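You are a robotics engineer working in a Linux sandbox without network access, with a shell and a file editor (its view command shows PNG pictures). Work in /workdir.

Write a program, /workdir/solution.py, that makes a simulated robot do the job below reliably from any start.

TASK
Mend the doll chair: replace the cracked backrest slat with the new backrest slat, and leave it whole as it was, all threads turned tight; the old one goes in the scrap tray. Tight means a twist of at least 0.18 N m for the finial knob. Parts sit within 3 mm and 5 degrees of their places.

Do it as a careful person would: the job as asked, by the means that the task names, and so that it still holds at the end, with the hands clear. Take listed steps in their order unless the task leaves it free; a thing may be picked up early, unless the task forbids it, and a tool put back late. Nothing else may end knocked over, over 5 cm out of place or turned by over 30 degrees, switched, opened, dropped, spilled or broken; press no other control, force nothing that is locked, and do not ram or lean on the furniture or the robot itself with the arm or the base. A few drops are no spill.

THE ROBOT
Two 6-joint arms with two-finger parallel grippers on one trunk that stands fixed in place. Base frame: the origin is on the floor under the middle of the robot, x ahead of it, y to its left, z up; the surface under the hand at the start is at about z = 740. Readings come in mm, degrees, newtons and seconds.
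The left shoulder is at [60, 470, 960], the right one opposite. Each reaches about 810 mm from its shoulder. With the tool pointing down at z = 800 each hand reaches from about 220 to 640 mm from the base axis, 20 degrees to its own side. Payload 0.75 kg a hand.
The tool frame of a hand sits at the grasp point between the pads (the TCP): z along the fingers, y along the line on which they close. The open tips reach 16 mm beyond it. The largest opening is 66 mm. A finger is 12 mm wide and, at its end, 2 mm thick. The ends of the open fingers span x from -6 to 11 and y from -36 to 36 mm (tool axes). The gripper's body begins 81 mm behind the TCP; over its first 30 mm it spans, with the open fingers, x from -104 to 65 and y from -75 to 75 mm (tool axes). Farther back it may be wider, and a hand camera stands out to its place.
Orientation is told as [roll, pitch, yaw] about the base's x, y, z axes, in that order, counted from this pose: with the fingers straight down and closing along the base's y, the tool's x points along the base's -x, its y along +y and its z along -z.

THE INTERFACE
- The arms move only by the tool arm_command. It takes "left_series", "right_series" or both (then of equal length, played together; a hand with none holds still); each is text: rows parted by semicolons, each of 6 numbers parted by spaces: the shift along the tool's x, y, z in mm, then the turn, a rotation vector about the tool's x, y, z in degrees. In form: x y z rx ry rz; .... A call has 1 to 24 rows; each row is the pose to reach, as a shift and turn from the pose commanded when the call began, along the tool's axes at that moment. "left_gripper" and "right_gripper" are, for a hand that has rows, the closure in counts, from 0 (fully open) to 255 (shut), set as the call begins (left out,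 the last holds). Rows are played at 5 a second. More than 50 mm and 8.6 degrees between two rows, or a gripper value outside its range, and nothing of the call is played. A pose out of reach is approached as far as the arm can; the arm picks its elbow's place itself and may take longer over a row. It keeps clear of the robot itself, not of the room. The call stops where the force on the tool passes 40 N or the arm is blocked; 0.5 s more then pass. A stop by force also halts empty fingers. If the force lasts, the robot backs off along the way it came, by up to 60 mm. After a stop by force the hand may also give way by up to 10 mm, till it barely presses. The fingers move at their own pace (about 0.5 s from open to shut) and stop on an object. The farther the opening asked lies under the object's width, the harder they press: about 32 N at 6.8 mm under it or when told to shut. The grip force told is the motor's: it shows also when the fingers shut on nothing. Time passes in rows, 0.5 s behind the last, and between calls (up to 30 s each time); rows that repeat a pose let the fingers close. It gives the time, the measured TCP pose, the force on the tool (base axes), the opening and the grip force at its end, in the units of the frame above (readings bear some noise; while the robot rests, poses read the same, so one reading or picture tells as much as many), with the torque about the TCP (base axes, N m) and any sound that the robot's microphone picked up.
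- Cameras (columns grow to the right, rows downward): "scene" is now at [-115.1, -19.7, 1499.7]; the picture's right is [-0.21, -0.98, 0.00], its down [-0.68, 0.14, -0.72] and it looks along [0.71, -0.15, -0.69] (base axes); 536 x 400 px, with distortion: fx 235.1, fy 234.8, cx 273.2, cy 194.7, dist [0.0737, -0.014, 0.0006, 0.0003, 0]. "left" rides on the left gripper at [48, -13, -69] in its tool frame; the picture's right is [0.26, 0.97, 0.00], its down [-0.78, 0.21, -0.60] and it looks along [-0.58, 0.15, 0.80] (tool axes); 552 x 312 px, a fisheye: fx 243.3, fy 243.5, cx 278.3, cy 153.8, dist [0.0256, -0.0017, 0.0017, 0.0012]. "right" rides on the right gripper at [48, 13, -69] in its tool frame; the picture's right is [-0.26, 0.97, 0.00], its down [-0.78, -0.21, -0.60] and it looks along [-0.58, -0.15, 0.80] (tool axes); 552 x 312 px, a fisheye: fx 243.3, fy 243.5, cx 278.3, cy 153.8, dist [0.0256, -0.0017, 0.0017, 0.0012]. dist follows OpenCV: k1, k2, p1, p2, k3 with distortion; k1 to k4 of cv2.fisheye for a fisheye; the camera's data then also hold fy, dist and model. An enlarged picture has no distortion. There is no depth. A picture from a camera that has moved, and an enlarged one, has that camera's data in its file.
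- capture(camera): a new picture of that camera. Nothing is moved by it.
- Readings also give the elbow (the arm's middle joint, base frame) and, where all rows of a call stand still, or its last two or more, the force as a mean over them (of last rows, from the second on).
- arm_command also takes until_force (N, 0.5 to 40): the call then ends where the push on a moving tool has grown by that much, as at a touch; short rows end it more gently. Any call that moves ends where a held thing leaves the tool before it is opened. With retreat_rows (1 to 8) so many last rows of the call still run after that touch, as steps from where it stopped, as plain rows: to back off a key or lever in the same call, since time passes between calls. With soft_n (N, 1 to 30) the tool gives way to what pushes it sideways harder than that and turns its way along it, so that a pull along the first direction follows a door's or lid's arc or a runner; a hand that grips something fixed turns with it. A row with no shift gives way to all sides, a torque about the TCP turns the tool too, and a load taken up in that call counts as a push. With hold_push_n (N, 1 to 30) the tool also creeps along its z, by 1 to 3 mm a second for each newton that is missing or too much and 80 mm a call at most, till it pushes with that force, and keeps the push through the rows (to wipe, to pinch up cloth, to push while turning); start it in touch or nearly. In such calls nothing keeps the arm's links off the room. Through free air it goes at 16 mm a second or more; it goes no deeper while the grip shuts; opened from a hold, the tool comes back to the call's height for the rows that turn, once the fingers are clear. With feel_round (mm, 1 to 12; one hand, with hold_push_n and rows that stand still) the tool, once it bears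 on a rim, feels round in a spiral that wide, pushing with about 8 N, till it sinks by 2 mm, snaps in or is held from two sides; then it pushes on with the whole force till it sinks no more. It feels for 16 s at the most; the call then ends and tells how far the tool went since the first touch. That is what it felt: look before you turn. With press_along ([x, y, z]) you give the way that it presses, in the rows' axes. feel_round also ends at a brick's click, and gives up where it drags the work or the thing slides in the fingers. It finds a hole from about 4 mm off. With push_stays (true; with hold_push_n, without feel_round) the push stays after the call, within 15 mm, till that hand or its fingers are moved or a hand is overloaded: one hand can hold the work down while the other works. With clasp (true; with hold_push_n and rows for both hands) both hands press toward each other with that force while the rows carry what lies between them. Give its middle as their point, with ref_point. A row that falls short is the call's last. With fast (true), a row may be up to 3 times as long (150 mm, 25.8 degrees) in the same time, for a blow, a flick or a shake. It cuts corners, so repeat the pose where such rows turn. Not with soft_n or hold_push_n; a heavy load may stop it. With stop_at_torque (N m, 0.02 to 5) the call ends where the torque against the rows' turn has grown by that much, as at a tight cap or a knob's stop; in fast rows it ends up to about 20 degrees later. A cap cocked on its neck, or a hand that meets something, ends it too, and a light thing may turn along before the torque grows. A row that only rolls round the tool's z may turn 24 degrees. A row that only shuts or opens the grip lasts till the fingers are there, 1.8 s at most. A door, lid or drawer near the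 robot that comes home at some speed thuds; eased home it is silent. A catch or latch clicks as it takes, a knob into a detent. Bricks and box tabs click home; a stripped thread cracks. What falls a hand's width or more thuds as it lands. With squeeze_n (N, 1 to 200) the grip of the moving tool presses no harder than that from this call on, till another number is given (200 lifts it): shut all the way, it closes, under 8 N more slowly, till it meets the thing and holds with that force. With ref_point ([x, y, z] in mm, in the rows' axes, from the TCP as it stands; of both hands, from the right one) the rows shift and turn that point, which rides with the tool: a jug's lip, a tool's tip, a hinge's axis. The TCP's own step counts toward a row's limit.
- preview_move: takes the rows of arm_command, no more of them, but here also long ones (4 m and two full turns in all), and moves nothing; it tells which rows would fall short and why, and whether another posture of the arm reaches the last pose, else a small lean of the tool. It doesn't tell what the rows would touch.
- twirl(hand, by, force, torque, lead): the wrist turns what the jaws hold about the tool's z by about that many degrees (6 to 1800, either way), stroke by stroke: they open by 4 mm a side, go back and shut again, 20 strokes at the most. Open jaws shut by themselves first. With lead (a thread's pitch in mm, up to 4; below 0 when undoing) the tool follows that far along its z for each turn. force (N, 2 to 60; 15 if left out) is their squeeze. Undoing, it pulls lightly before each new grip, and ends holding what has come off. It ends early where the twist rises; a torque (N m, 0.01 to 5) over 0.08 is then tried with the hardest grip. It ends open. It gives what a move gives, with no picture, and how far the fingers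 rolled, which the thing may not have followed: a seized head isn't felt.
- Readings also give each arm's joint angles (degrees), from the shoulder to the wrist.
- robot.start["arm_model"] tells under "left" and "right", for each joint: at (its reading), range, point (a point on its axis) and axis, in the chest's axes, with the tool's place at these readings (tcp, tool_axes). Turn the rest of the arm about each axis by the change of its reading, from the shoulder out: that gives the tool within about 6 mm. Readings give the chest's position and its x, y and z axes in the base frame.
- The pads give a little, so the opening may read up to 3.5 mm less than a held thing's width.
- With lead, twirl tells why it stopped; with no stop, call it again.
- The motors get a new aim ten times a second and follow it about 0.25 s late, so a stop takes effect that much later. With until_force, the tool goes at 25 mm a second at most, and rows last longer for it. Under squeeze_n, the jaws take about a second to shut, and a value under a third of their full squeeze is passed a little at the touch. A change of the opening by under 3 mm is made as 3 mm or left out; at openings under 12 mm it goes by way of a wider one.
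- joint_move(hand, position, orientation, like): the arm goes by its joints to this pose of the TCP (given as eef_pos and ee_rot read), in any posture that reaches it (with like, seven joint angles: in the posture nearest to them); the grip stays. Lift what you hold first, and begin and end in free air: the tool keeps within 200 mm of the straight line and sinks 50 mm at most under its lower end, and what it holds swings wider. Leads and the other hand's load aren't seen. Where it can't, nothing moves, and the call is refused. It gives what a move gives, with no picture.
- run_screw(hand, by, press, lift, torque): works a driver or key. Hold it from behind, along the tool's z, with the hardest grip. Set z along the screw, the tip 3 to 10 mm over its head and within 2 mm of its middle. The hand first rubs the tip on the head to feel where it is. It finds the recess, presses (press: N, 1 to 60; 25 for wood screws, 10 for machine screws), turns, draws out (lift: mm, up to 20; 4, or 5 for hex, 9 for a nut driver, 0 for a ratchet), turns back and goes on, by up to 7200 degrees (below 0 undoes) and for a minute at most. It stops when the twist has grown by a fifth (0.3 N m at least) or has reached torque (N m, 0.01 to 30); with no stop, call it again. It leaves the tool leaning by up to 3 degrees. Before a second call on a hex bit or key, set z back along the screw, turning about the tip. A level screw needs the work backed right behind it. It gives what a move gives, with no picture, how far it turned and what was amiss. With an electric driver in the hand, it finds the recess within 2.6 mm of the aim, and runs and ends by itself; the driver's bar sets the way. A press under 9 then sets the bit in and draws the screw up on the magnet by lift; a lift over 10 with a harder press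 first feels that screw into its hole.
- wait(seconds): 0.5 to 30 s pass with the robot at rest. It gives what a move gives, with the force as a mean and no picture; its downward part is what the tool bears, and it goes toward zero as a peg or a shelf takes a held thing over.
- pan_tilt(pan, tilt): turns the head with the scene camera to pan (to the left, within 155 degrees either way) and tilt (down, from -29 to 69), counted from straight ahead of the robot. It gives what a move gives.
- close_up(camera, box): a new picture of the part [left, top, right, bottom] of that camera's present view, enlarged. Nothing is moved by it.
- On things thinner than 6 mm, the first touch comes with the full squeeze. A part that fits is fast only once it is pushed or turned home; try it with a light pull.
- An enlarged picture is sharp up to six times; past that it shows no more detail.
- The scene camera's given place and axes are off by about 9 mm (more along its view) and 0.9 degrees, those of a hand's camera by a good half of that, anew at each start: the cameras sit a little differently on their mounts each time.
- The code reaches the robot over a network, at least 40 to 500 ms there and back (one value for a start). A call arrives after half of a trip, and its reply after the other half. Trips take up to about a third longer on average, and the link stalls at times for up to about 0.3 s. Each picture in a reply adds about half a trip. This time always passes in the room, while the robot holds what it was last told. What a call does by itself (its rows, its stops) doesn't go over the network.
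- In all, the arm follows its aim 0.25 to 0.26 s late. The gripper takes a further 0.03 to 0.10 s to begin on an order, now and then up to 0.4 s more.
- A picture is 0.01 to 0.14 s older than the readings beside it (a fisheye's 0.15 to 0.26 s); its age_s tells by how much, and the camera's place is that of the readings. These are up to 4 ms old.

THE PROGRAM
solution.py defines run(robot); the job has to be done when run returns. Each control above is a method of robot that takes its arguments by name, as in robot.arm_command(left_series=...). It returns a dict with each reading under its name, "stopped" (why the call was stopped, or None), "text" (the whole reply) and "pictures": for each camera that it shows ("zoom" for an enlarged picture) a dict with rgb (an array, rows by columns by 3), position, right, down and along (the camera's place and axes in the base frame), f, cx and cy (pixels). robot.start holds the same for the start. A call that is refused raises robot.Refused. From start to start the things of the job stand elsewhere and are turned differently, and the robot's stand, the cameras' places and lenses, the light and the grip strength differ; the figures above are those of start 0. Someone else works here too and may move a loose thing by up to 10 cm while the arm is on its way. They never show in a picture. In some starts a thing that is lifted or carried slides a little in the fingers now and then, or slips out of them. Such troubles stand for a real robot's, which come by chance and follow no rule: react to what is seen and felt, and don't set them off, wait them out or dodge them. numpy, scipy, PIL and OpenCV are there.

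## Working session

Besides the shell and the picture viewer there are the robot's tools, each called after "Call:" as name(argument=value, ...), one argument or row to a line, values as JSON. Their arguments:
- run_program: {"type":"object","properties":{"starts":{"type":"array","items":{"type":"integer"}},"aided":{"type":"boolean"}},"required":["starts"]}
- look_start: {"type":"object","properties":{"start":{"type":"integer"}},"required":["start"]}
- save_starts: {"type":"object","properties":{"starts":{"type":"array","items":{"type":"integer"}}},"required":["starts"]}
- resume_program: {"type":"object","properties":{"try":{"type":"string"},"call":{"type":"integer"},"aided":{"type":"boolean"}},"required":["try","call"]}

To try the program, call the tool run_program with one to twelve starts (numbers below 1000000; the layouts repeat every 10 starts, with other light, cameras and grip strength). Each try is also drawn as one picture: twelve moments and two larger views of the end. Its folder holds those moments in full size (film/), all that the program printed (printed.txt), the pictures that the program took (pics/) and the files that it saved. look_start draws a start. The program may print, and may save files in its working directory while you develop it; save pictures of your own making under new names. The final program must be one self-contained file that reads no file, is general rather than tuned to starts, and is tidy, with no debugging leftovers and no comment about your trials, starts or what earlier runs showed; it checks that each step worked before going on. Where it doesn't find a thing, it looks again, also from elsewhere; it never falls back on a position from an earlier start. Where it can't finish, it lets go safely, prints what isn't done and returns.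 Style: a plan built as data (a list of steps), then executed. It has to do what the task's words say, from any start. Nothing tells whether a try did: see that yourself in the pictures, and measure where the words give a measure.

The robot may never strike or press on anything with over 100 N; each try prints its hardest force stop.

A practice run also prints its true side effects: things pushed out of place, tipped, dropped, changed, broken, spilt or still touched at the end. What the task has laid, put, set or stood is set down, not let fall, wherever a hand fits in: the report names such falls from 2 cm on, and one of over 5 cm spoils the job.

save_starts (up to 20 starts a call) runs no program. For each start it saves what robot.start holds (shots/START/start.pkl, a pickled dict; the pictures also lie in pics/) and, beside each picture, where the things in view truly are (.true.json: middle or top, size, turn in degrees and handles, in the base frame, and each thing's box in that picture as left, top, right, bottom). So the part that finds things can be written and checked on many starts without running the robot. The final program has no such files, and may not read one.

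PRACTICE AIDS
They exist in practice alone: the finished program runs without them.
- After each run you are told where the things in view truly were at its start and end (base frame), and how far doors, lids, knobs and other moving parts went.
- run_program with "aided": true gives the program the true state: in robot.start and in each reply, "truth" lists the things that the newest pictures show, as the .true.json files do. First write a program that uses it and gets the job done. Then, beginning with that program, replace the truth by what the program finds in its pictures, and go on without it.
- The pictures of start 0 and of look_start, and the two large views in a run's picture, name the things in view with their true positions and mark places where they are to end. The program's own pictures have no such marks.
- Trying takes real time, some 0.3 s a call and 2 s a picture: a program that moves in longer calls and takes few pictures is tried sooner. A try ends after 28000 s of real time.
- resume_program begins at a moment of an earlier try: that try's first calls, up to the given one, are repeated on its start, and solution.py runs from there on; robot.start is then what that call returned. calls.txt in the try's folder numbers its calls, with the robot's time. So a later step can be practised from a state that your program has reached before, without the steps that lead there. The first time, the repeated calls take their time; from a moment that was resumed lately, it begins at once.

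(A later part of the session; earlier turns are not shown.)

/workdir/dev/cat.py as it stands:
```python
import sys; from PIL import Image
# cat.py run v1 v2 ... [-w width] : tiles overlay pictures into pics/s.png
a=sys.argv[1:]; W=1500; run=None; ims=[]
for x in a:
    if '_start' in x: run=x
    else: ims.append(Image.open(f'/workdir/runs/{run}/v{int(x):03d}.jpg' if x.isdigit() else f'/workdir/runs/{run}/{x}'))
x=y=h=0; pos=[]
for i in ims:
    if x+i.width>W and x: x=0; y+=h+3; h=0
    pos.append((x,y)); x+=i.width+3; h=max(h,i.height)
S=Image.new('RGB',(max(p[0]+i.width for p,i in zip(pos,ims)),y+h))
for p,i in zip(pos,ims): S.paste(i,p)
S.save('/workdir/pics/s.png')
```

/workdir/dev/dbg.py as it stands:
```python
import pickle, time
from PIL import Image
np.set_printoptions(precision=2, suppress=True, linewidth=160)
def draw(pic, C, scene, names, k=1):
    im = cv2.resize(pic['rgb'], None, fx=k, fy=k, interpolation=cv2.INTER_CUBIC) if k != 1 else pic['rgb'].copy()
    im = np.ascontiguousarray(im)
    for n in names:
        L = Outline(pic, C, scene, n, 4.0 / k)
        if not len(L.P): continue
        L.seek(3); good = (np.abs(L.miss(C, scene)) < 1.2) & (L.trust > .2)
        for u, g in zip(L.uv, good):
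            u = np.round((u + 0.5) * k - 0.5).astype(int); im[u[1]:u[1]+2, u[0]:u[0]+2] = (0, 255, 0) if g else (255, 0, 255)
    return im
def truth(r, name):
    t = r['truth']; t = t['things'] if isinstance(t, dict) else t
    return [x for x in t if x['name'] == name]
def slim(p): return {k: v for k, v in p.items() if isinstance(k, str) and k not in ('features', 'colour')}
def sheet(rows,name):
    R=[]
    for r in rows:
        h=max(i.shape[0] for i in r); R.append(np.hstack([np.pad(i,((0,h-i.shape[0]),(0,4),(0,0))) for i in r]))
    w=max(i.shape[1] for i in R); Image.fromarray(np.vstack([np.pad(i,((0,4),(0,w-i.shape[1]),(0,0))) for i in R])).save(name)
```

```bash
cd /workdir; cat src/40_arm.py; cat mk.sh build.sh; ls dev; cat dev/watch.py; cat dev/off.py
```

```text
# ---------------------------------------------------------------- the arms

JOINTS = [0, 1, 3, 4, 5, 6]  # the readings' third joint does not move
STICK = np.array([0.30, 0.50, 0.42, 0.33, 0.15, 0.30])  # how far a command must lead a joint to move it
CREEP = np.array([0.25, 0.40, 0.50, 0.25, 0.05, 0.15])  # how far a slowly moving joint trails its command
SAG = np.array([0.0, -0.25, -0.05, 0.0, -0.1, 0.0])  # the lead that holds a joint against its weight
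TRAVEL = TABLE + 320  # at this height of the tool a held part passes over the chair
FAST_ROLL = 23.9


class Trouble(Exception):
    """A step did not work."""


class Arm:
    """One arm. Poses given to it and told by it are true ones: readings corrected by `offsets`."""

    def __init__(self, robot, hand):
        self.robot, self.hand = robot, hand
        model, chest = robot.start["arm_model"][hand], np.array(robot.start["chest position"])
        self.zero, self.limits = np.array(model["at"])[JOINTS], np.array(model["range"])[JOINTS]
        self.points, self.axes = np.array(model["point"])[JOINTS] + chest, unit(np.array(model["axis"])[JOINTS])
        self.tool = pose(Rotation.from_matrix(np.array(model["tool_axes"]).T).as_matrix(), model["tcp"] + chest)
        self.shoulder = self.points[1]
        self.offsets = self.usual_offsets = np.zeros(6)
        self.lead, self.side = SAG, np.zeros(6)
        self.take(robot.start)
        self.resync()
        self.lens = robot.start["pictures"][hand]
        self.mount = self.given_mount = inv(self.read) @ given_pose(self.lens)

    def chain(self, q):
        """Tool pose, joint axes and points on them at the joint angles q."""
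        T, axes, points = EYE, [], []
        for axis, point, angle in zip(self.axes, self.points, q - self.zero):
            axes.append(T[:3, :3] @ axis)
            points.append(xf(T, point))
            R = rot(axis * angle)
            T = T @ pose(R, point - R @ point)
        return T @ self.tool, np.array(axes), np.array(points)

    def solve(self, T, q):
        """Joint angles near q for the tool pose T, and how far they miss it."""
        for _ in range(30):
            F, axes, points = self.chain(q)
            miss = np.r_[T[:3, 3] - F[:3, 3], 3.5 * rotvec(T[:3, :3] @ F[:3, :3].T)]
            if np.abs(miss).max() < 1e-3:
                break
            J = np.vstack([np.radians(np.cross(axes, F[:3, 3] - points)).T, 3.5 * axes.T])
            step = np.linalg.solve(J.T @ J + 1e-3 * np.eye(6), J.T @ miss)
            q = q + step * min(1.0, 20 / np.abs(step).max())
        return q, np.abs(miss).max()

    def bearing(self, T):
        return np.degrees(np.arctan2(T[1, 3] - self.shoulder[1], T[0, 3] - self.shoulder[0]))

    def angles(self, T, near=None):
        """Joint readings at which the tool is truly at T, near the given ones or else in the usual posture.
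        None where T is out of reach."""
        if near is None:
            seed = self.zero.copy()
            seed[0] += wrap(self.bearing(T) - self.bearing(self.tool)) * self.axes[0, 2]
            F, axes, _ = self.chain(seed)
            seed[5] += rotvec(T[:3, :3] @ F[:3, :3].T) @ axes[5]
            q, miss = self.solve(T, seed)
            q[5] = wrap(q[5])
        else:
            q, miss = self.solve(T, near + self.offsets)
        q = q - self.offsets
        inside = (q > self.limits[:, 0] + 2).all() and (q < self.limits[:, 1] - 2).all()
        bent = q[2] > 14 and q[1] > (-24 if near is None else -32)  # no straight elbow, no upper arm leaning far back
        return q if miss < 0.1 and inside and bent else None

    def reaches(self, *poses):
        return all(self.angles(T) is not None for T in poses)

    def take(self, reply):
        self.reply = reply
        R = Rotation.from_euler("xyz", self.reading("ee_rot"), degrees=True).as_matrix() @ DOWN
        self.read = pose(R, self.reading("eef_pos"))
        self.q = self.solve(self.read, np.array(self.reading("joint angles"))[JOINTS])[0]
        self.pose = self.chain(self.q + self.offsets)[0]

    def reading(self, name):
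        return self.reply[f"{self.hand}_{name}"]

    def resync(self):
        """After a stop the robot takes the pose that it reads as the commanded one."""
        self.commanded, self.goal = self.read, self.pose

    def relearn(self, offsets):
        self.offsets = offsets
        self.take(self.reply)
        self.goal = self.pose

    def send(self, rows, opening=None, **options):
        """Commands rows of shifts and turns. Returns why they were stopped, or None."""
        for first in range(0, len(rows), 24):
            back = inv(se3(rows[first - 1])) if first else EYE
            part = [six(back @ se3(row)) if first else row for row in rows[first:first + 24]]
            options[f"{self.hand}_series"] = "; ".join(" ".join(f"{v:.3f}" for v in row) for row in part)
            if opening is not None:
                options[f"{self.hand}_gripper"] = int(round(255 * (1 - opening / 66)))
            self.take(self.robot.arm_command(**options))
            if self.reply["stopped"]:
                self.resync()
                return self.reply["stopped"]
            self.commanded = self.commanded @ se3(part[-1])
        return None

    def play(self, joint_rows, opening=None):
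        why = self.send([six(inv(self.commanded) @ self.chain(q)[0]) for q in joint_rows], opening)
        if why:
            raise Trouble(f"the {self.hand} arm was stopped: {why}")

    def path(self, poses, step, turn):
        """Joint readings along straight lines from the present goal through the poses."""
        A, rows = self.goal, [self.solve(self.goal, self.q + self.offsets)[0] - self.offsets]
        for B in poses:
            far, angle = gap(A, B)
            count = max(1, int(np.ceil(max(far / step, angle / turn))))
            for k in range(1, count + 1):
                rows.append(self.angles(between(A, B, k / count), rows[-1]))
                if rows[-1] is None:
                    raise Trouble(f"the {self.hand} arm does not reach {np.round(B[:3, 3])}")
            A = B
        return np.array(rows)

    def move(self, *poses, step=40.0, turn=7.2, opening=None):
        """Moves in straight lines, leading each joint by its friction."""
        q = self.path(poses, step, turn)
        rows = list(q[1:] + SAG + STICK * np.clip(np.diff(q, axis=0) / 0.05, -1, 1))
        self.goal, self.lead, self.side = poses[-1], SAG, np.zeros(6)
        self.play(rows + [rows[-1], q[-1] + SAG], opening)

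    def settle(self, T, points, within):
        """Brings the tool to rest at T, until the points that ride with it lie that near their places. A joint
        trails by the same amount whenever it creeps up from the same side, so the run-up is repeated with a
        corrected lead. It comes from the side from which the joint will go on when the tool sinks."""
        if gap(self.goal, T)[0] > 15 or gap(self.goal, T)[1] > 2:
            self.move(T, step=15, turn=4)
        target, lower = self.path([T, shift(z=-1) @ T], 100, 20)[-2:]
        side = np.where(lower - target < -0.02, -1.0, 1.0)
        self.lead = self.lead + (side - self.side) * CREEP
        self.goal, self.side = T, side
        dip = (xf(T, points) - xf(self.chain(target + self.offsets - 1.5 * side)[0], points))[:, 2].max()
        run_up = np.r_[1, np.linspace(1, 0, 8), 0][:, None] * (1.5 * side + max(dip, 0) * (lower - target))
        for k in range(5):
            self.play(target + self.lead - run_up)
            miss = (xf(self.pose, points) - xf(T, points)) * (1, 1, 0.5)
            if np.linalg.norm(miss, axis=1).max() < within:
                break
            self.lead = self.lead + (target - self.q) * (0.9 if k == 0 else 0.6)

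    def sink(self, by, step=3.0):
        """Goes on slowly, straight down, with the lead that settling has found."""
        T = shift(z=-by) @ self.goal
        q = self.path([T], step, 1.0)[1:] + self.lead
        self.goal = T
        self.play(list(q) + [q[-1]])

    def ease(self):
        """Takes back the lead, which would make the joints creep on during a long stay."""
        self.lead, self.side = self.lead - self.side * STICK, np.zeros(6)
        self.play(self.path([self.goal], 100, 20)[-1:] + self.lead)

    def grip(self, opening):
        why = self.send(np.zeros((3, 6)), opening)
        if why:
            raise Trouble(f"the {self.hand} hand was stopped: {why}")

    def roll(self, by, step=FAST_ROLL, wait=0, **options):
        """Turns the wrist's last joint alone, after `wait` still rows. Returns why it was stopped, or None."""
        rolls = [0] * wait + list(np.linspace(0, by, 1 + max(1, int(np.ceil(abs(by) / step))))[1:])
        self.goal = self.goal @ pose(rz(by))
        return self.send([(0, 0, 0, 0, 0, angle) for angle in rolls], **options)

    def overhead(self, T):
        """T raised to the travelling height, and drawn in as far as the arm's reach asks."""
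        inward = rz(self.bearing(T)) @ (-1, 0, 0)
        for far in range(0, 200, 15):
            high = shift(*(far * inward + (0, 0, max(0, TRAVEL - T[2, 3])))) @ T
            q = self.angles(high)
            if q is not None and q[2] > 25:
                return high
        raise Trouble(f"the {self.hand} arm does not reach over {np.round(T[:3, 3])}")

    def way_in(self, T):
        """The poses by which the tool comes over T. A level tool gets there upright and then swings down."""
        if not is_level(T):
            return [self.overhead(T)]
        over = shift(z=max(0, TRAVEL - T[2, 3])) @ T
        return [self.overhead(pose(rot(90 * np.cross(T[:3, 2], (0, 0, -1))) @ T[:3, :3], over[:3, 3])), over]

    def travel(self, T, opening=None):
        """Goes up, across and down to T. The way across is bent as the joints would go, so that the wrist turns
        the way that its range allows."""
        if max(gap(self.goal, T)) < 15:
            return self.move(T, step=15, turn=5, opening=opening)
        if is_level(self.goal):
            self.move(*self.way_in(self.goal)[::-1], step=20, turn=5)
            self.relearn(self.usual_offsets)
        start, (over, *swing) = self.overhead(self.goal), self.way_in(T)
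        via = self.chain((self.path([start], 100, 20)[-1] + self.angles(over)) / 2 + self.offsets)[0]
        via[2, 3] = (start[2, 3] + over[2, 3]) / 2
        way = [start] * bool(gap(self.goal, start)[0] > 10) + [via] * bool(max(gap(start, over)) > 60) + [over]
        self.move(*way, step=30 if self.reading("finger_force") > 5 else 40, opening=opening)
        if max(gap(over, T)) > 1:
            self.move(*swing, T, step=30 if gap(over, T)[0] > 100 else 15, turn=5)


#!/bin/bash
# [DROPS='[(step,frac,tilt,low)]'] mk.sh STOP [RESUME_RUN STEP] : builds the development version
cd /workdir; R=None; [ -n "$2" ] && R="('$2',$3)"
(cat src/*.py dev/dbg.py; echo "STOP=${1:-0}; RESUME=$R; KEEP=${KEEP:-1}; DROPS=${DROPS:-[]}"; cat dev/watch.py) > solution.py; python3 -c "import solution"
#!/bin/bash
# build.sh [extra files] : concatenates the sources into solution.py
cd /workdir; cat src/*.py "$@" > solution.py
Cs.pkl
Cs2.pkl
a1.py
a10.py
a11.py
a2.py
a3.py
a4.py
a5.py
a6.py
a7.py
a8.py
a9.py
b1.py
b2.py
b3.py
b4.py
b5.py
ba.py
base.py
c1.py
c2.py
c3.py
c4.py
cad.py
cal.pkl
calib.pkl
cat.py
dbg.py
e1.py
e10.py
e11.py
e12.py
e13.py
e14.py
e2.py
e3.py
e4.py
e5.py
e6.py
e7.py
e8.py
e9.py
entry.py
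f1.py
f2.py
f3.py
f4.py
f5.py
g1.py
g2.py
g3.py
g4.py
g5.py
g6.py
g7.py
g8.py
h1.py
h2.py
h3.py
h4.py
h5.py
harness.py
lag.py
lag2.py
load.py
mc.py
off.py
old
plot.py
show.sh
state_undo.pkl
stats.py
sub.py
sum.sh
top.py
vis.py
watch.py


# ======== development wrapper: logs, overlays, snapshots, resume
import os, sys, traceback
class Tape:
    def __init__(s, robot, n=0): s.r, s.n, s.start, s.log = robot, n, robot.start, []; s.Refused = robot.Refused; s.t = 0; s.truth = None
    def __getattr__(s, name):
        if name.startswith('__'): raise AttributeError(name)
        def call(**kw):
            r = getattr(s.r, name)(**kw); s.n += 1; s.t = r.get('time', s.t); s.truth = r.get('truth', s.truth)
            s.log.append((s.n, name, kw, {k: v for k, v in r.items() if k not in ('pictures', 'text')}))
            extra = r.get('text', '').split('head pan')[-1][22:].strip() if name == 'arm_command' else ''
            extra = '' if 'stops so far' in extra and not r.get('stopped') and 'sound' not in extra else extra
            if r.get('stopped') or extra: print('   [call', s.n, 't', s.t, 'STOP' if r.get('stopped') else '', r.get('stopped') or '', extra.replace('\n', ' | ')[:160], ']')
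            return r
        return call
_cnt = [0]; _last = {}
_fit = Bench.fit
def fit_(self, shots, names, first=None, *a, **k):
    at, f = _fit(self, shots, names, first, *a, **k)
    sc = min(f.agreement(n) for n in names)
    if sc >= _last.get('score', -1): _last.update(shape=self.things[names[-1]].shape, score=sc, shots=shots, names=names, at=at, fit=f)
    return at, f
Bench.fit = fit_
def _report(self, tag, ok, before, force=False):
    if 'fit' not in _last: print('   ', tag, ok, 'no guesses'); return
    shots, names, at, f = (_last[k] for k in ('shots', 'names', 'at', 'fit'))
    th = self.things[names[-1]]; keep, th.shape = th.shape, _last['shape']; keep_on = th.on; th.on = 'table' if th.on == 'lost' else th.on; tag += 'L' * (th.shape is not th.shape.whole)
    about = xf(self.where(names[0], at), self.things[names[0]].shape.middle); sc = {**self.scene(at), **self.hands()}
    _cnt[0] += 1; cams = f.x.reshape(-1, 6)[len(names):]
    ims = [cv2.resize(draw(p, orbit(C, v, about), sc, names), None, fx=.8, fy=.8, interpolation=cv2.INTER_AREA) for (_, p, C), v in zip(shots, cams)]
    Image.fromarray(np.hstack([np.pad(i, ((0, max(j.shape[0] for j in ims) - i.shape[0]), (0, 2), (0, 0))) for i in ims])).save(f'v{_cnt[0]:03d}.jpg', quality=88)
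    if not ok or KEEP: pickle.dump((snap(self), [(c, slim(p), C) for c, p, C in shots], names, before), open(f'v{_cnt[0]:03d}.pkl', 'wb'))
    s = f'    v{_cnt[0]:03d} c{self.robot.n} t{self.robot.t:.0f} {tag} {"ok" if ok else "FAIL"}'
    for n in names:
        s += f' | {n} ' + ','.join(f'{c[0]}{t[0]:.0f}/{t[1]:.0f}' for (i, m), t in f.tally.items() if m == n for c in [shots[i][0]]) + f' d{six(inv(before[n]) @ at[n]).round(1)}'
    if len(names) == 1 and th.on == 'chair': s += f' ecc{xf(inv(self.right.pose) @ self.where(names[0], at), KNOB.middle).round(1)}'
    if len(names) > 1: s += f' rel{six(inv(self.where("chair", at)) @ self.where(names[-1], at) @ th.shape.frame).round(1)}'
    th.shape = keep; th.on = keep_on; print(s.replace('  ', ' ').replace('[ ', '['))
_look, _search = Bench.look, Bench.search
def look_(self, names, *a, **k):
    _last.clear(); before = {n: self.things[n].at for n in names}; ok = _look(self, names, *a, **k); _report(self, 'look', ok, before); return ok
def search_(self, shot, name, near, radius, *a, **k):
    _last.clear(); before = {name: self.things[name].at}; ok = _search(self, shot, name, near, radius, *a, **k)
    if ok: _last.clear(); self.fit([shot], [name], None, (3,))
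    if not ok or radius > 20 or shot[0] != 'scene': _report(self, f'search{radius}', ok, before)
    return ok
Bench.look, Bench.search = look_, search_
_sight = Bench.sight_chair
def sight_(self, camera, doubt):
    r = _sight(self, camera, doubt); print('    sight', camera, r and round(r[2].agreement(), 2)); return r
Bench.sight_chair = sight_
_cal = Bench.calibrate
def cal_(self, s):
    _cal(self, s); a = self.right
    print('    cal', a.offsets, six(inv(a.given_mount) @ a.mount), 'floor', round(self.floor, 1), 'res', np.array([gap(self.where('chair'), a.chain(q + a.offsets)[0] @ a.mount @ inv(C) @ shift(*CHAIR_CENTRE) @ shift(*-CHAIR_CENTRE))[1] for _, C, _, q, _ in s]))
Bench.calibrate = cal_
_settle, _sink, _roll, _play = Arm.settle, Arm.sink, Arm.roll, Arm.play
def werr(a): return np.r_[a.pose[:3, 3] - a.goal[:3, 3], rotvec(a.pose[:3, :3] @ a.goal[:3, :3].T)].round(1)
def settle_(self, T, *a):
    n = self.robot.n; _settle(self, T, *a); print('     settle', self.robot.n - n, werr(self), end=';')
def sink_(self, *a):
    _sink(self, *a); print('     sink', werr(self), 'F', self.reading('ft_force'))
def roll_(self, by, *a, **k):
    r = _roll(self, by, *a, **k)
    if k.get('opening') == 0: print(f' r{by:.0f}:T{self.reading("torque")[2]}' + f',o{self.reading("opening")}' * bool(abs(by) > 20), end='')
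    return r
Arm.settle, Arm.sink, Arm.roll = settle_, sink_, roll_
SHAPES = dict(CHAIR=CHAIR, RAIL=RAIL, SLAT=SLAT, KNOB=KNOB, TRAY=TRAY, LRAIL=RAIL.stances[1], LSLAT=SLAT.stances[1], LKNOB=KNOB.stances[1])
def snap(job):
    def arm(a): return {k: ({x: y for x, y in v.items() if x != 'pictures'} if k == 'reply' else slim(v) if k == 'lens' else v) for k, v in vars(a).items() if k != 'robot'}
    st = {k: v for k, v in vars(job).items() if k not in ('robot', 'left', 'right', 'things')}
    st['lenses'] = {k: slim(v) for k, v in job.lenses.items()}
    st['arms'] = arm(job.left), arm(job.right); st['n'] = job.robot.n
    st['things'] = {n: ([k for k, s in SHAPES.items() if s is t.shape][0], t.on, t.at, {k: v for k, v in vars(t).items() if k not in ('shape', 'on', 'at')}) for n, t in job.things.items()}
    return st
def unsnap(st, robot):
    job = Job.__new__(Job); st = dict(st); job.robot = robot; robot.n = st.pop('n'); arms = []
    for d in st.pop('arms'):
        a = Arm.__new__(Arm); a.__dict__.update(d); a.robot = robot; arms.append(a)
        a.__dict__.setdefault('side', np.zeros(6)); a.__dict__.setdefault('usual_offsets', a.offsets)
    job.left, job.right = arms; job.things = {}
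    for n, (s, on, at, more) in st.pop('things').items(): job.things[n] = Thing(SHAPES[s], on, at); job.things[n].__dict__.update(more)
    job.screwed = dict.fromkeys(KNOBS, FULL_THREAD); job.__dict__.update(st); job.left.mount = job.left.given_mount; return job
_execute, _run = execute, run
_travel = Arm.travel; _job = [None]
def travel_(self, T, *a, **k):
    job = _job[0]; held = job.resting_on('hand') if job and self.hand == 'right' else []
    for d in list(DROPS):
        step, frac, tilt, low = d
        if held and _k[0] + 1 == step and not is_level(self.goal) and (frac < 0 or self.goal[2, 3] < 1040):
            DROPS.remove(d); A = self.overhead(self.goal); B = self.way_in(T)[0]
            P = A.copy(); P[:3, 3] += abs(frac) * (B[:3, 3] - A[:3, 3]); P[2, 3] -= low
            self.move(A, P, step=30)
            if tilt:
                try: self.move(P @ pose(rot((tilt, 0, 0))))
                except Trouble: self.move(P @ pose(rot((-tilt, 0, 0))))
            self.send(np.zeros((3, 6)), self.reading('opening') + 12); self.send(np.zeros((4, 6)), 0); self.move(P)
            print('   DEV DROP', held, 'at', P[:3, 3].round()); raise Trouble('dev drop')
    return _travel(self, T, *a, **k)
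Arm.travel = travel_
_k = [0]
def execute(job, plan, *a):
    _job[0] = job
    def wrapped(method):
        def f(job, *args):
            method(job, *args); _k[0] += 1
            pickle.dump(snap(job), open(f'step{_k[0]:02d}.pkl', 'wb')); print(f'\n== step {_k[0]} call {job.robot.n} t {job.robot.t:.0f} real {time.time() - T0:.0f}', end=' ')
            if _k[0] == STOP: raise SystemExit
        return f
    return _execute(job, [(w, wrapped(m), *r) for w, m, *r in plan], *a)
T0 = time.time()
def run(robot):
    tape = Tape(robot); out = sys.stdout; sys.stdout = open('dev.txt', 'w', buffering=1)
    try:
        if not RESUME: return _run(tape)
        job = unsnap(pickle.load(open(f'/workdir/runs/{RESUME[0]}/step{RESUME[1]:02d}.pkl', 'rb')), tape); _k[0] = RESUME[1]
        print('left undone', [w for w, *_ in execute(job, (PREPARATION + repair_plan(job.to_park))[RESUME[1]:])])
    except SystemExit: pass
    except Exception: traceback.print_exc(file=sys.stdout)
    finally: pickle.dump(tape.log, open('log.pkl', 'wb')); sys.stdout = out; print('steps', _k[0])
exec(open('/workdir/dev/load.py').read())
STOP=0;RESUME=None;KEEP=0;DROPS=[]
import types
_src=open('/workdir/dev/watch.py').read()
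exec(_src[_src.index('SHAPES = '):_src.index('_execute, _run')])
def loadv(run,k):
    st,shots,names,before=pickle.load(open(f'/workdir/runs/{run}/v{k:03d}.pkl','rb'))
    job=unsnap(st,types.SimpleNamespace()); return job,shots,names,before
def overlay(job,shots,names,at,f):
    about=xf(job.where(names[0],at),job.things[names[0]].shape.middle); sc={**job.scene(at),**job.hands()}
    return [draw(p,orbit(C,v,about),sc,names) for (_,p,C),v in zip(shots,f.x.reshape(-1,6)[len(names):])]
```

```bash
cd /workdir; ls runs | tail -30; tail -60 runs/036_start58/dev.txt | cut -c1-220; python3 dev/cat.py 036_start58 5 9 12 15
```

```text
029_start26
030_start26
031_start26
032_start26
033_start26
034_start30
034_start31
034_start32
034_start33
034_start34
034_start35
034_start36
034_start37
034_start38
034_start39
034_start44
034_start45
035_start42
035_start49
035_start50
035_start51
035_start52
035_start53
035_start54
035_start55
035_start56
035_start57
035_start58
035_start59
036_start58
  v001 c328 t573 search15 ok | right knob r27/34 d[-0. -0.3 0.6 -0.1 0.1 0.2]
  v002 c331 t578 look ok | right knob r67/76 d[0.3 0.2 -0.3 -0. -0.1 -0. ]
     settle 2 [ 0.1 -0.3  0.  -0.1  0.   0.2];     sink [-0.1 -0.3 -0.  -0.  -0.   0.3] F [0.6, -0.6, 1.9]
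   [call 337 t 591.3 STOP stopped in row 9 (right hand): the held thing left the tool; the commanded pose is now the measured one heard: thud | stopped in row 9 (right hand): the held thing left the tool; the commanded p
could not put the right knob back: the right arm was stopped: stopped in row 9 (right hand): the held thing left the tool; the commanded pose is now the measured one
    sight left 0.93
  v003 c349 t609 look FAIL | chair r62/62,s116/142,l105/107 d[2.  0.1 -0.3 -0. -0.1 0. ] | right knob r9/75,s0/32,l2/44 d[-1.4 0.3 20.2 -0.2 -0.5 7. ] rel[73.6  0.3 261.2 -0.2 -0.5  7. ]
  v004 c353 t609 look FAIL | chair r61/61,s117/138,l102/105 d[2.3 -0.1 -0.4 -0. -0.2 0.1] | right knob r8/72,s0/29,l6/44 d[-3.8 2.8 10.5 -0.1 -0.4 -2.2] rel[71.2  2.8 251.5 -0.1 -0.4 -2.2]
    search15 False no guesses
  v005 c355 t616 search140 FAIL | right knob r23/24 d[58.2 34.3 -0.  0.1 -0.1 -0.5]
  v006 c357 t618 search380L FAIL | right knob s0/2 d[-12.6 -161.6  0.   0.   0.  -0.3]
  v007 c359 t622 search260 ok | right knob r17/24 d[-52.  -2.5 -0.1  0.  0.  1.7]
  v008 c361 t626 search15 ok | right knob r29/40 d[0.1 -0.3 -0.1 0.2 -0.  1.3]
  v009 c364 t631 look FAIL | right knob r32/81 d[0.3 0.1 0.7 0.2 0.1 -4.8]
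  v010 c365 t631 search25 FAIL | right knob r30/81 d[0.2 0.2 0.5 0.2 0.1 -4.6]
could not put the right knob back: the right knob is not where it should be
    sight left 0.92
  v011 c375 t651 search15 ok | right knob r29/40 d[0.4 -0. -0.2 0.1 -0. -1.8]
  v012 c378 t656 look FAIL | right knob r27/78 d[-0.3 0.1 0.7 0.2 -0. -3.1]
  v013 c379 t656 search25 FAIL | right knob r28/79 d[-0.1 0.1 0.9 -0.  0. -1.5]
could not put the right knob back: the right knob is not where it should be
    sight left 0.93
  v014 c389 t676 search15 ok | right knob r26/39 d[0.3 0.2 -0.2 0.2 -0. -0.2]
  v015 c392 t680 look FAIL | right knob r26/78 d[-0.6 -0.2 0.8 -0.  0.1 -0.3]
  v016 c393 t680 search25 FAIL | right knob r30/81 d[-0.6 0.1 0.6 0.2 0. -2.3]
could not put the right knob back: the right knob is not where it should be
    sight left 0.94
  v017 c403 t701 search15 ok | right knob r28/36 d[0.2 -0.2 0.3 0. -0.2 -5.5]
  v018 c406 t705 look FAIL | right knob r25/76 d[-0.7 -0.2 0.4 -0. -0.  3.6]
  v019 c407 t705 search25 FAIL | right knob r27/80 d[-0.7 -0.3 0.1 -0.  0.1 6.9]
could not put the right knob back: the right knob is not where it should be
    sight left 0.93
  v020 c417 t726 search15 ok | right knob r22/32 d[-0.8 1.5 -0.4 0.1 -0.  3.9]
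  v021 c420 t730 look FAIL | right knob r27/77 d[0.3 -1.8 -0.1 0.1 0.  4.8]
  v022 c421 t730 search25 FAIL | right knob r27/79 d[-0.3 -1.6 -0.1 0.1 0.  5.1]
could not put the right knob back: the right knob is not where it should be
left undone ['put the right knob back', 'tighten the right knob', 'put the left knob back', 'tighten the left knob', 'put the chair back where it stood', 'clear the hands']
```

View /workdir/pics/s.png

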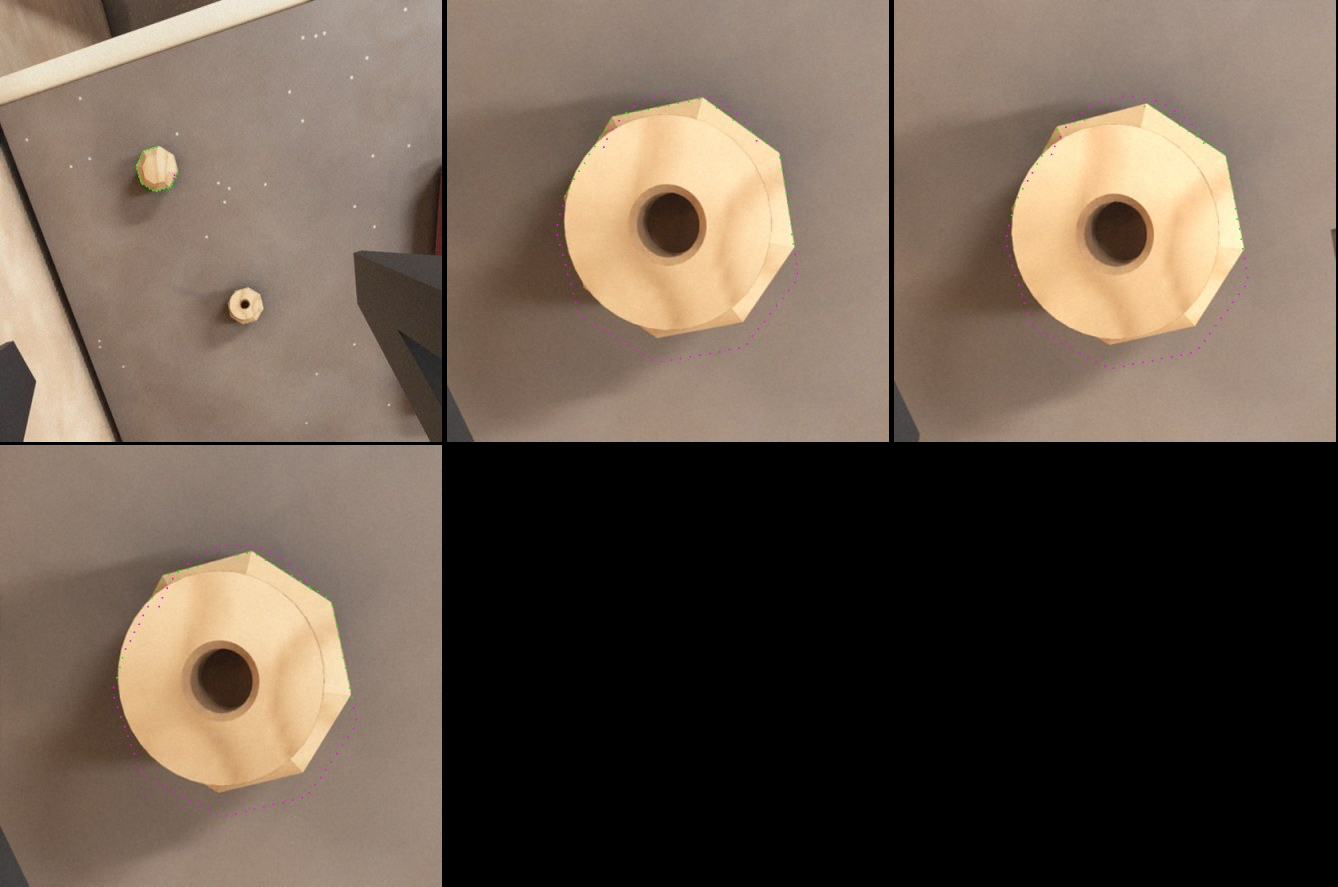

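```bash
cd /workdir; grep -h -E "look(L)? (ok|FAIL) \| (left|right) knob r[0-9]+/[0-9]+ d" runs/03[45]_*/dev.txt | grep -v ecc | sed -E 's/.*(lookL?) .* r([0-9]+)\/([0-9]+) .*/\1 \2 \3/' | awk '{printf "%s %.2f\n",$1,$2/($3+0.001)}' | sort | awk '{a[$1]=a[$1]" "$2} END{for(k in a) print k,a[k]}'; cat dev/sub.py; cat dev/load.py; cat dev/mc.py | head -60
```

```text
lookL  0.79 0.85 0.89
look  0.00 0.00 0.81 0.84 0.85 0.85 0.85 0.85 0.85 0.85 0.85 0.85 0.86 0.86 0.86 0.86 0.86 0.86 0.86 0.86 0.86 0.86 0.86 0.87 0.87 0.87 0.87 0.87 0.87 0.87 0.87 0.87 0.87 0.87 0.87 0.87 0.87 0.87 0.88 0.88 0.88 0.88 0.88 0.89 0.89 0.90 0.90 0.91 0.91 0.91 0.91 0.91 0.92 0.92 0.92 0.92 0.92 0.92 0.92 0.92 0.92 0.92 0.93 0.93 0.93 0.93 0.93 0.93 0.93 0.93 0.93 0.93 0.93 0.93 0.93 0.93 0.93 0.93 0.93 0.94 0.95 0.95 0.95 0.95 0.95 0.95 0.96 0.96 0.96
def sub(f,*pairs):
    f='/workdir/'+f; s=open(f).read()
    for a,b in pairs:
        assert s.count(a)==1,(a,s.count(a)); s=s.replace(a,b)
    open(f,'w').write(s)
def cut(f,a,b,new):
    f='/workdir/'+f; s=open(f).read(); assert s.count(a)==1,(a,s.count(a)); i=s.index(a); j=s.index(b,i+1) if b else len(s)
    open(f,'w').write(s[:i]+new+s[j:])
import glob
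for f in sorted(glob.glob('/workdir/src/*.py'))+['/workdir/dev/dbg.py']: exec(compile(open(f).read(),f,'exec'))
exec(open('/workdir/dev/off.py').read())
import sys
rng=np.random.default_rng(int(sys.argv[1])); N=int(sys.argv[2])
base=[f'/workdir/runs/034_start{s}/step03.pkl' for s in range(30,40)]
if len(sys.argv)>3:
    for b in base:
        job=unsnap(pickle.load(open(b,'rb')),types.SimpleNamespace())
        print({n:np.r_[job.where(n)[:2,3],yaw_of(job.where(n))].round() for n in ('chair','new slat','tray')})
for i in range(N):
    b=base[i%10]; job=unsnap(pickle.load(open(b,'rb')),types.SimpleNamespace()); f=job.floor
    while True:
        C=flat(rng.uniform(410,500),rng.uniform(-125,-45),rng.uniform(-122,-50),f)
        S=flat(rng.uniform(285,370),rng.uniform(-340,-245),rng.uniform(-180,180),f)
        T=flat(rng.uniform(465,550),rng.uniform(-370,-295),rng.uniform(-180,180),f)
        if len(sys.argv)>4:
            S=flat(*S[:2,3],yaw_of(job.where('new slat'))+rng.uniform(-15,15),f); T=flat(*T[:2,3],yaw_of(job.where('tray'))+rng.uniform(-15,15),f)
        if clearance(xf(S,SLAT.skin),[(CHAIR,C),(TRAY,T)])>25 and clearance(xf(T,TRAY.skin),[(CHAIR,C)])>25 and job.margin('table',xf(T,TRAY.skin))>0 and job.margin('table',xf(S,SLAT.skin))>0 and job.margin('table',xf(C,CHAIR.skin))>0: break
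    job.things['chair'].at=C; job.things['new slat'].at=S; job.things['tray'].at=T
    out=f'{i} C{np.r_[C[:2,3],yaw_of(C)].round()} S{np.r_[S[:2,3],yaw_of(S)].round()} T{np.r_[T[:2,3],yaw_of(T)].round()}'
    t=time.time()
    try:
        goal=job.work_place(); g=job.chair_grip([C,goal],(0,4,8,12))
        if not g: raise Trouble('nogrip')
        via=job.route(goal,*g)
        way=[between(A,B,u) for A,B in ((C,via),(via,goal)) for u in np.linspace(0.1,1,10)]
        out+=f' room {job.chair_room(goal):.0f} route {min(job.chair_room(P) for P in way):.0f}'
        job.things['chair'].at=goal
        rooms=[]
        for n in list(job.to_park):
            job.things[n].on='hand'; P=job.parking(n); job.things[n].on='table'; job.things[n].at=P
            job.right.overhead(P@job.things[n].shape.grip); job.vantage(P@job.things[n].shape.grip)
        for n in job.to_park+['new slat']:
            th=job.things[n]; P,r=job.best_turn(th.shape,th.at,job.obstacles(job.others(n))); rooms.append(round(r)); job.vantage(P@th.shape.grip)
        P,r=job.best_turn(SLAT,job.standing(T,4),job.obstacles(job.with_riders('chair'))); job.vantage(P@SLAT.grip)
        out+=f' rooms {rooms} tray {r:.0f}'
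        for n in job.to_park+['new slat']: job.things[n].on='chair'; job.things[n].at=job.seats[n]
        job.things['cracked slat'].on='table'; job.things['cracked slat'].at=P
        places = [shift(x, y) @ C for x, y in product(range(-30, 31, 10), repeat=2) if np.hypot(x, y) < 33]
        places.sort(key=lambda T: 0.05 * gap(T, C)[0] - min(job.chair_room(T), 5))
        back=next((P for P in places if job.chair_grip([P, goal])),None)
        if back is None: raise Trouble('noback')
        g=job.chair_grip([goal,back],(0,4,8,12)); via=job.route(back,*g)
        way=[between(A,B,u) for A,B in ((goal,via),(via,back)) for u in np.linspace(0.1,1,10)]
        out+=f' back {gap(back,C)[0]:.0f} route {min(job.chair_room(P) for P in way):.0f}'
    except Trouble as e: out+=f' TROUBLE {e}'
    print(out,f'{time.time()-t:.0f}s',flush=True)
```

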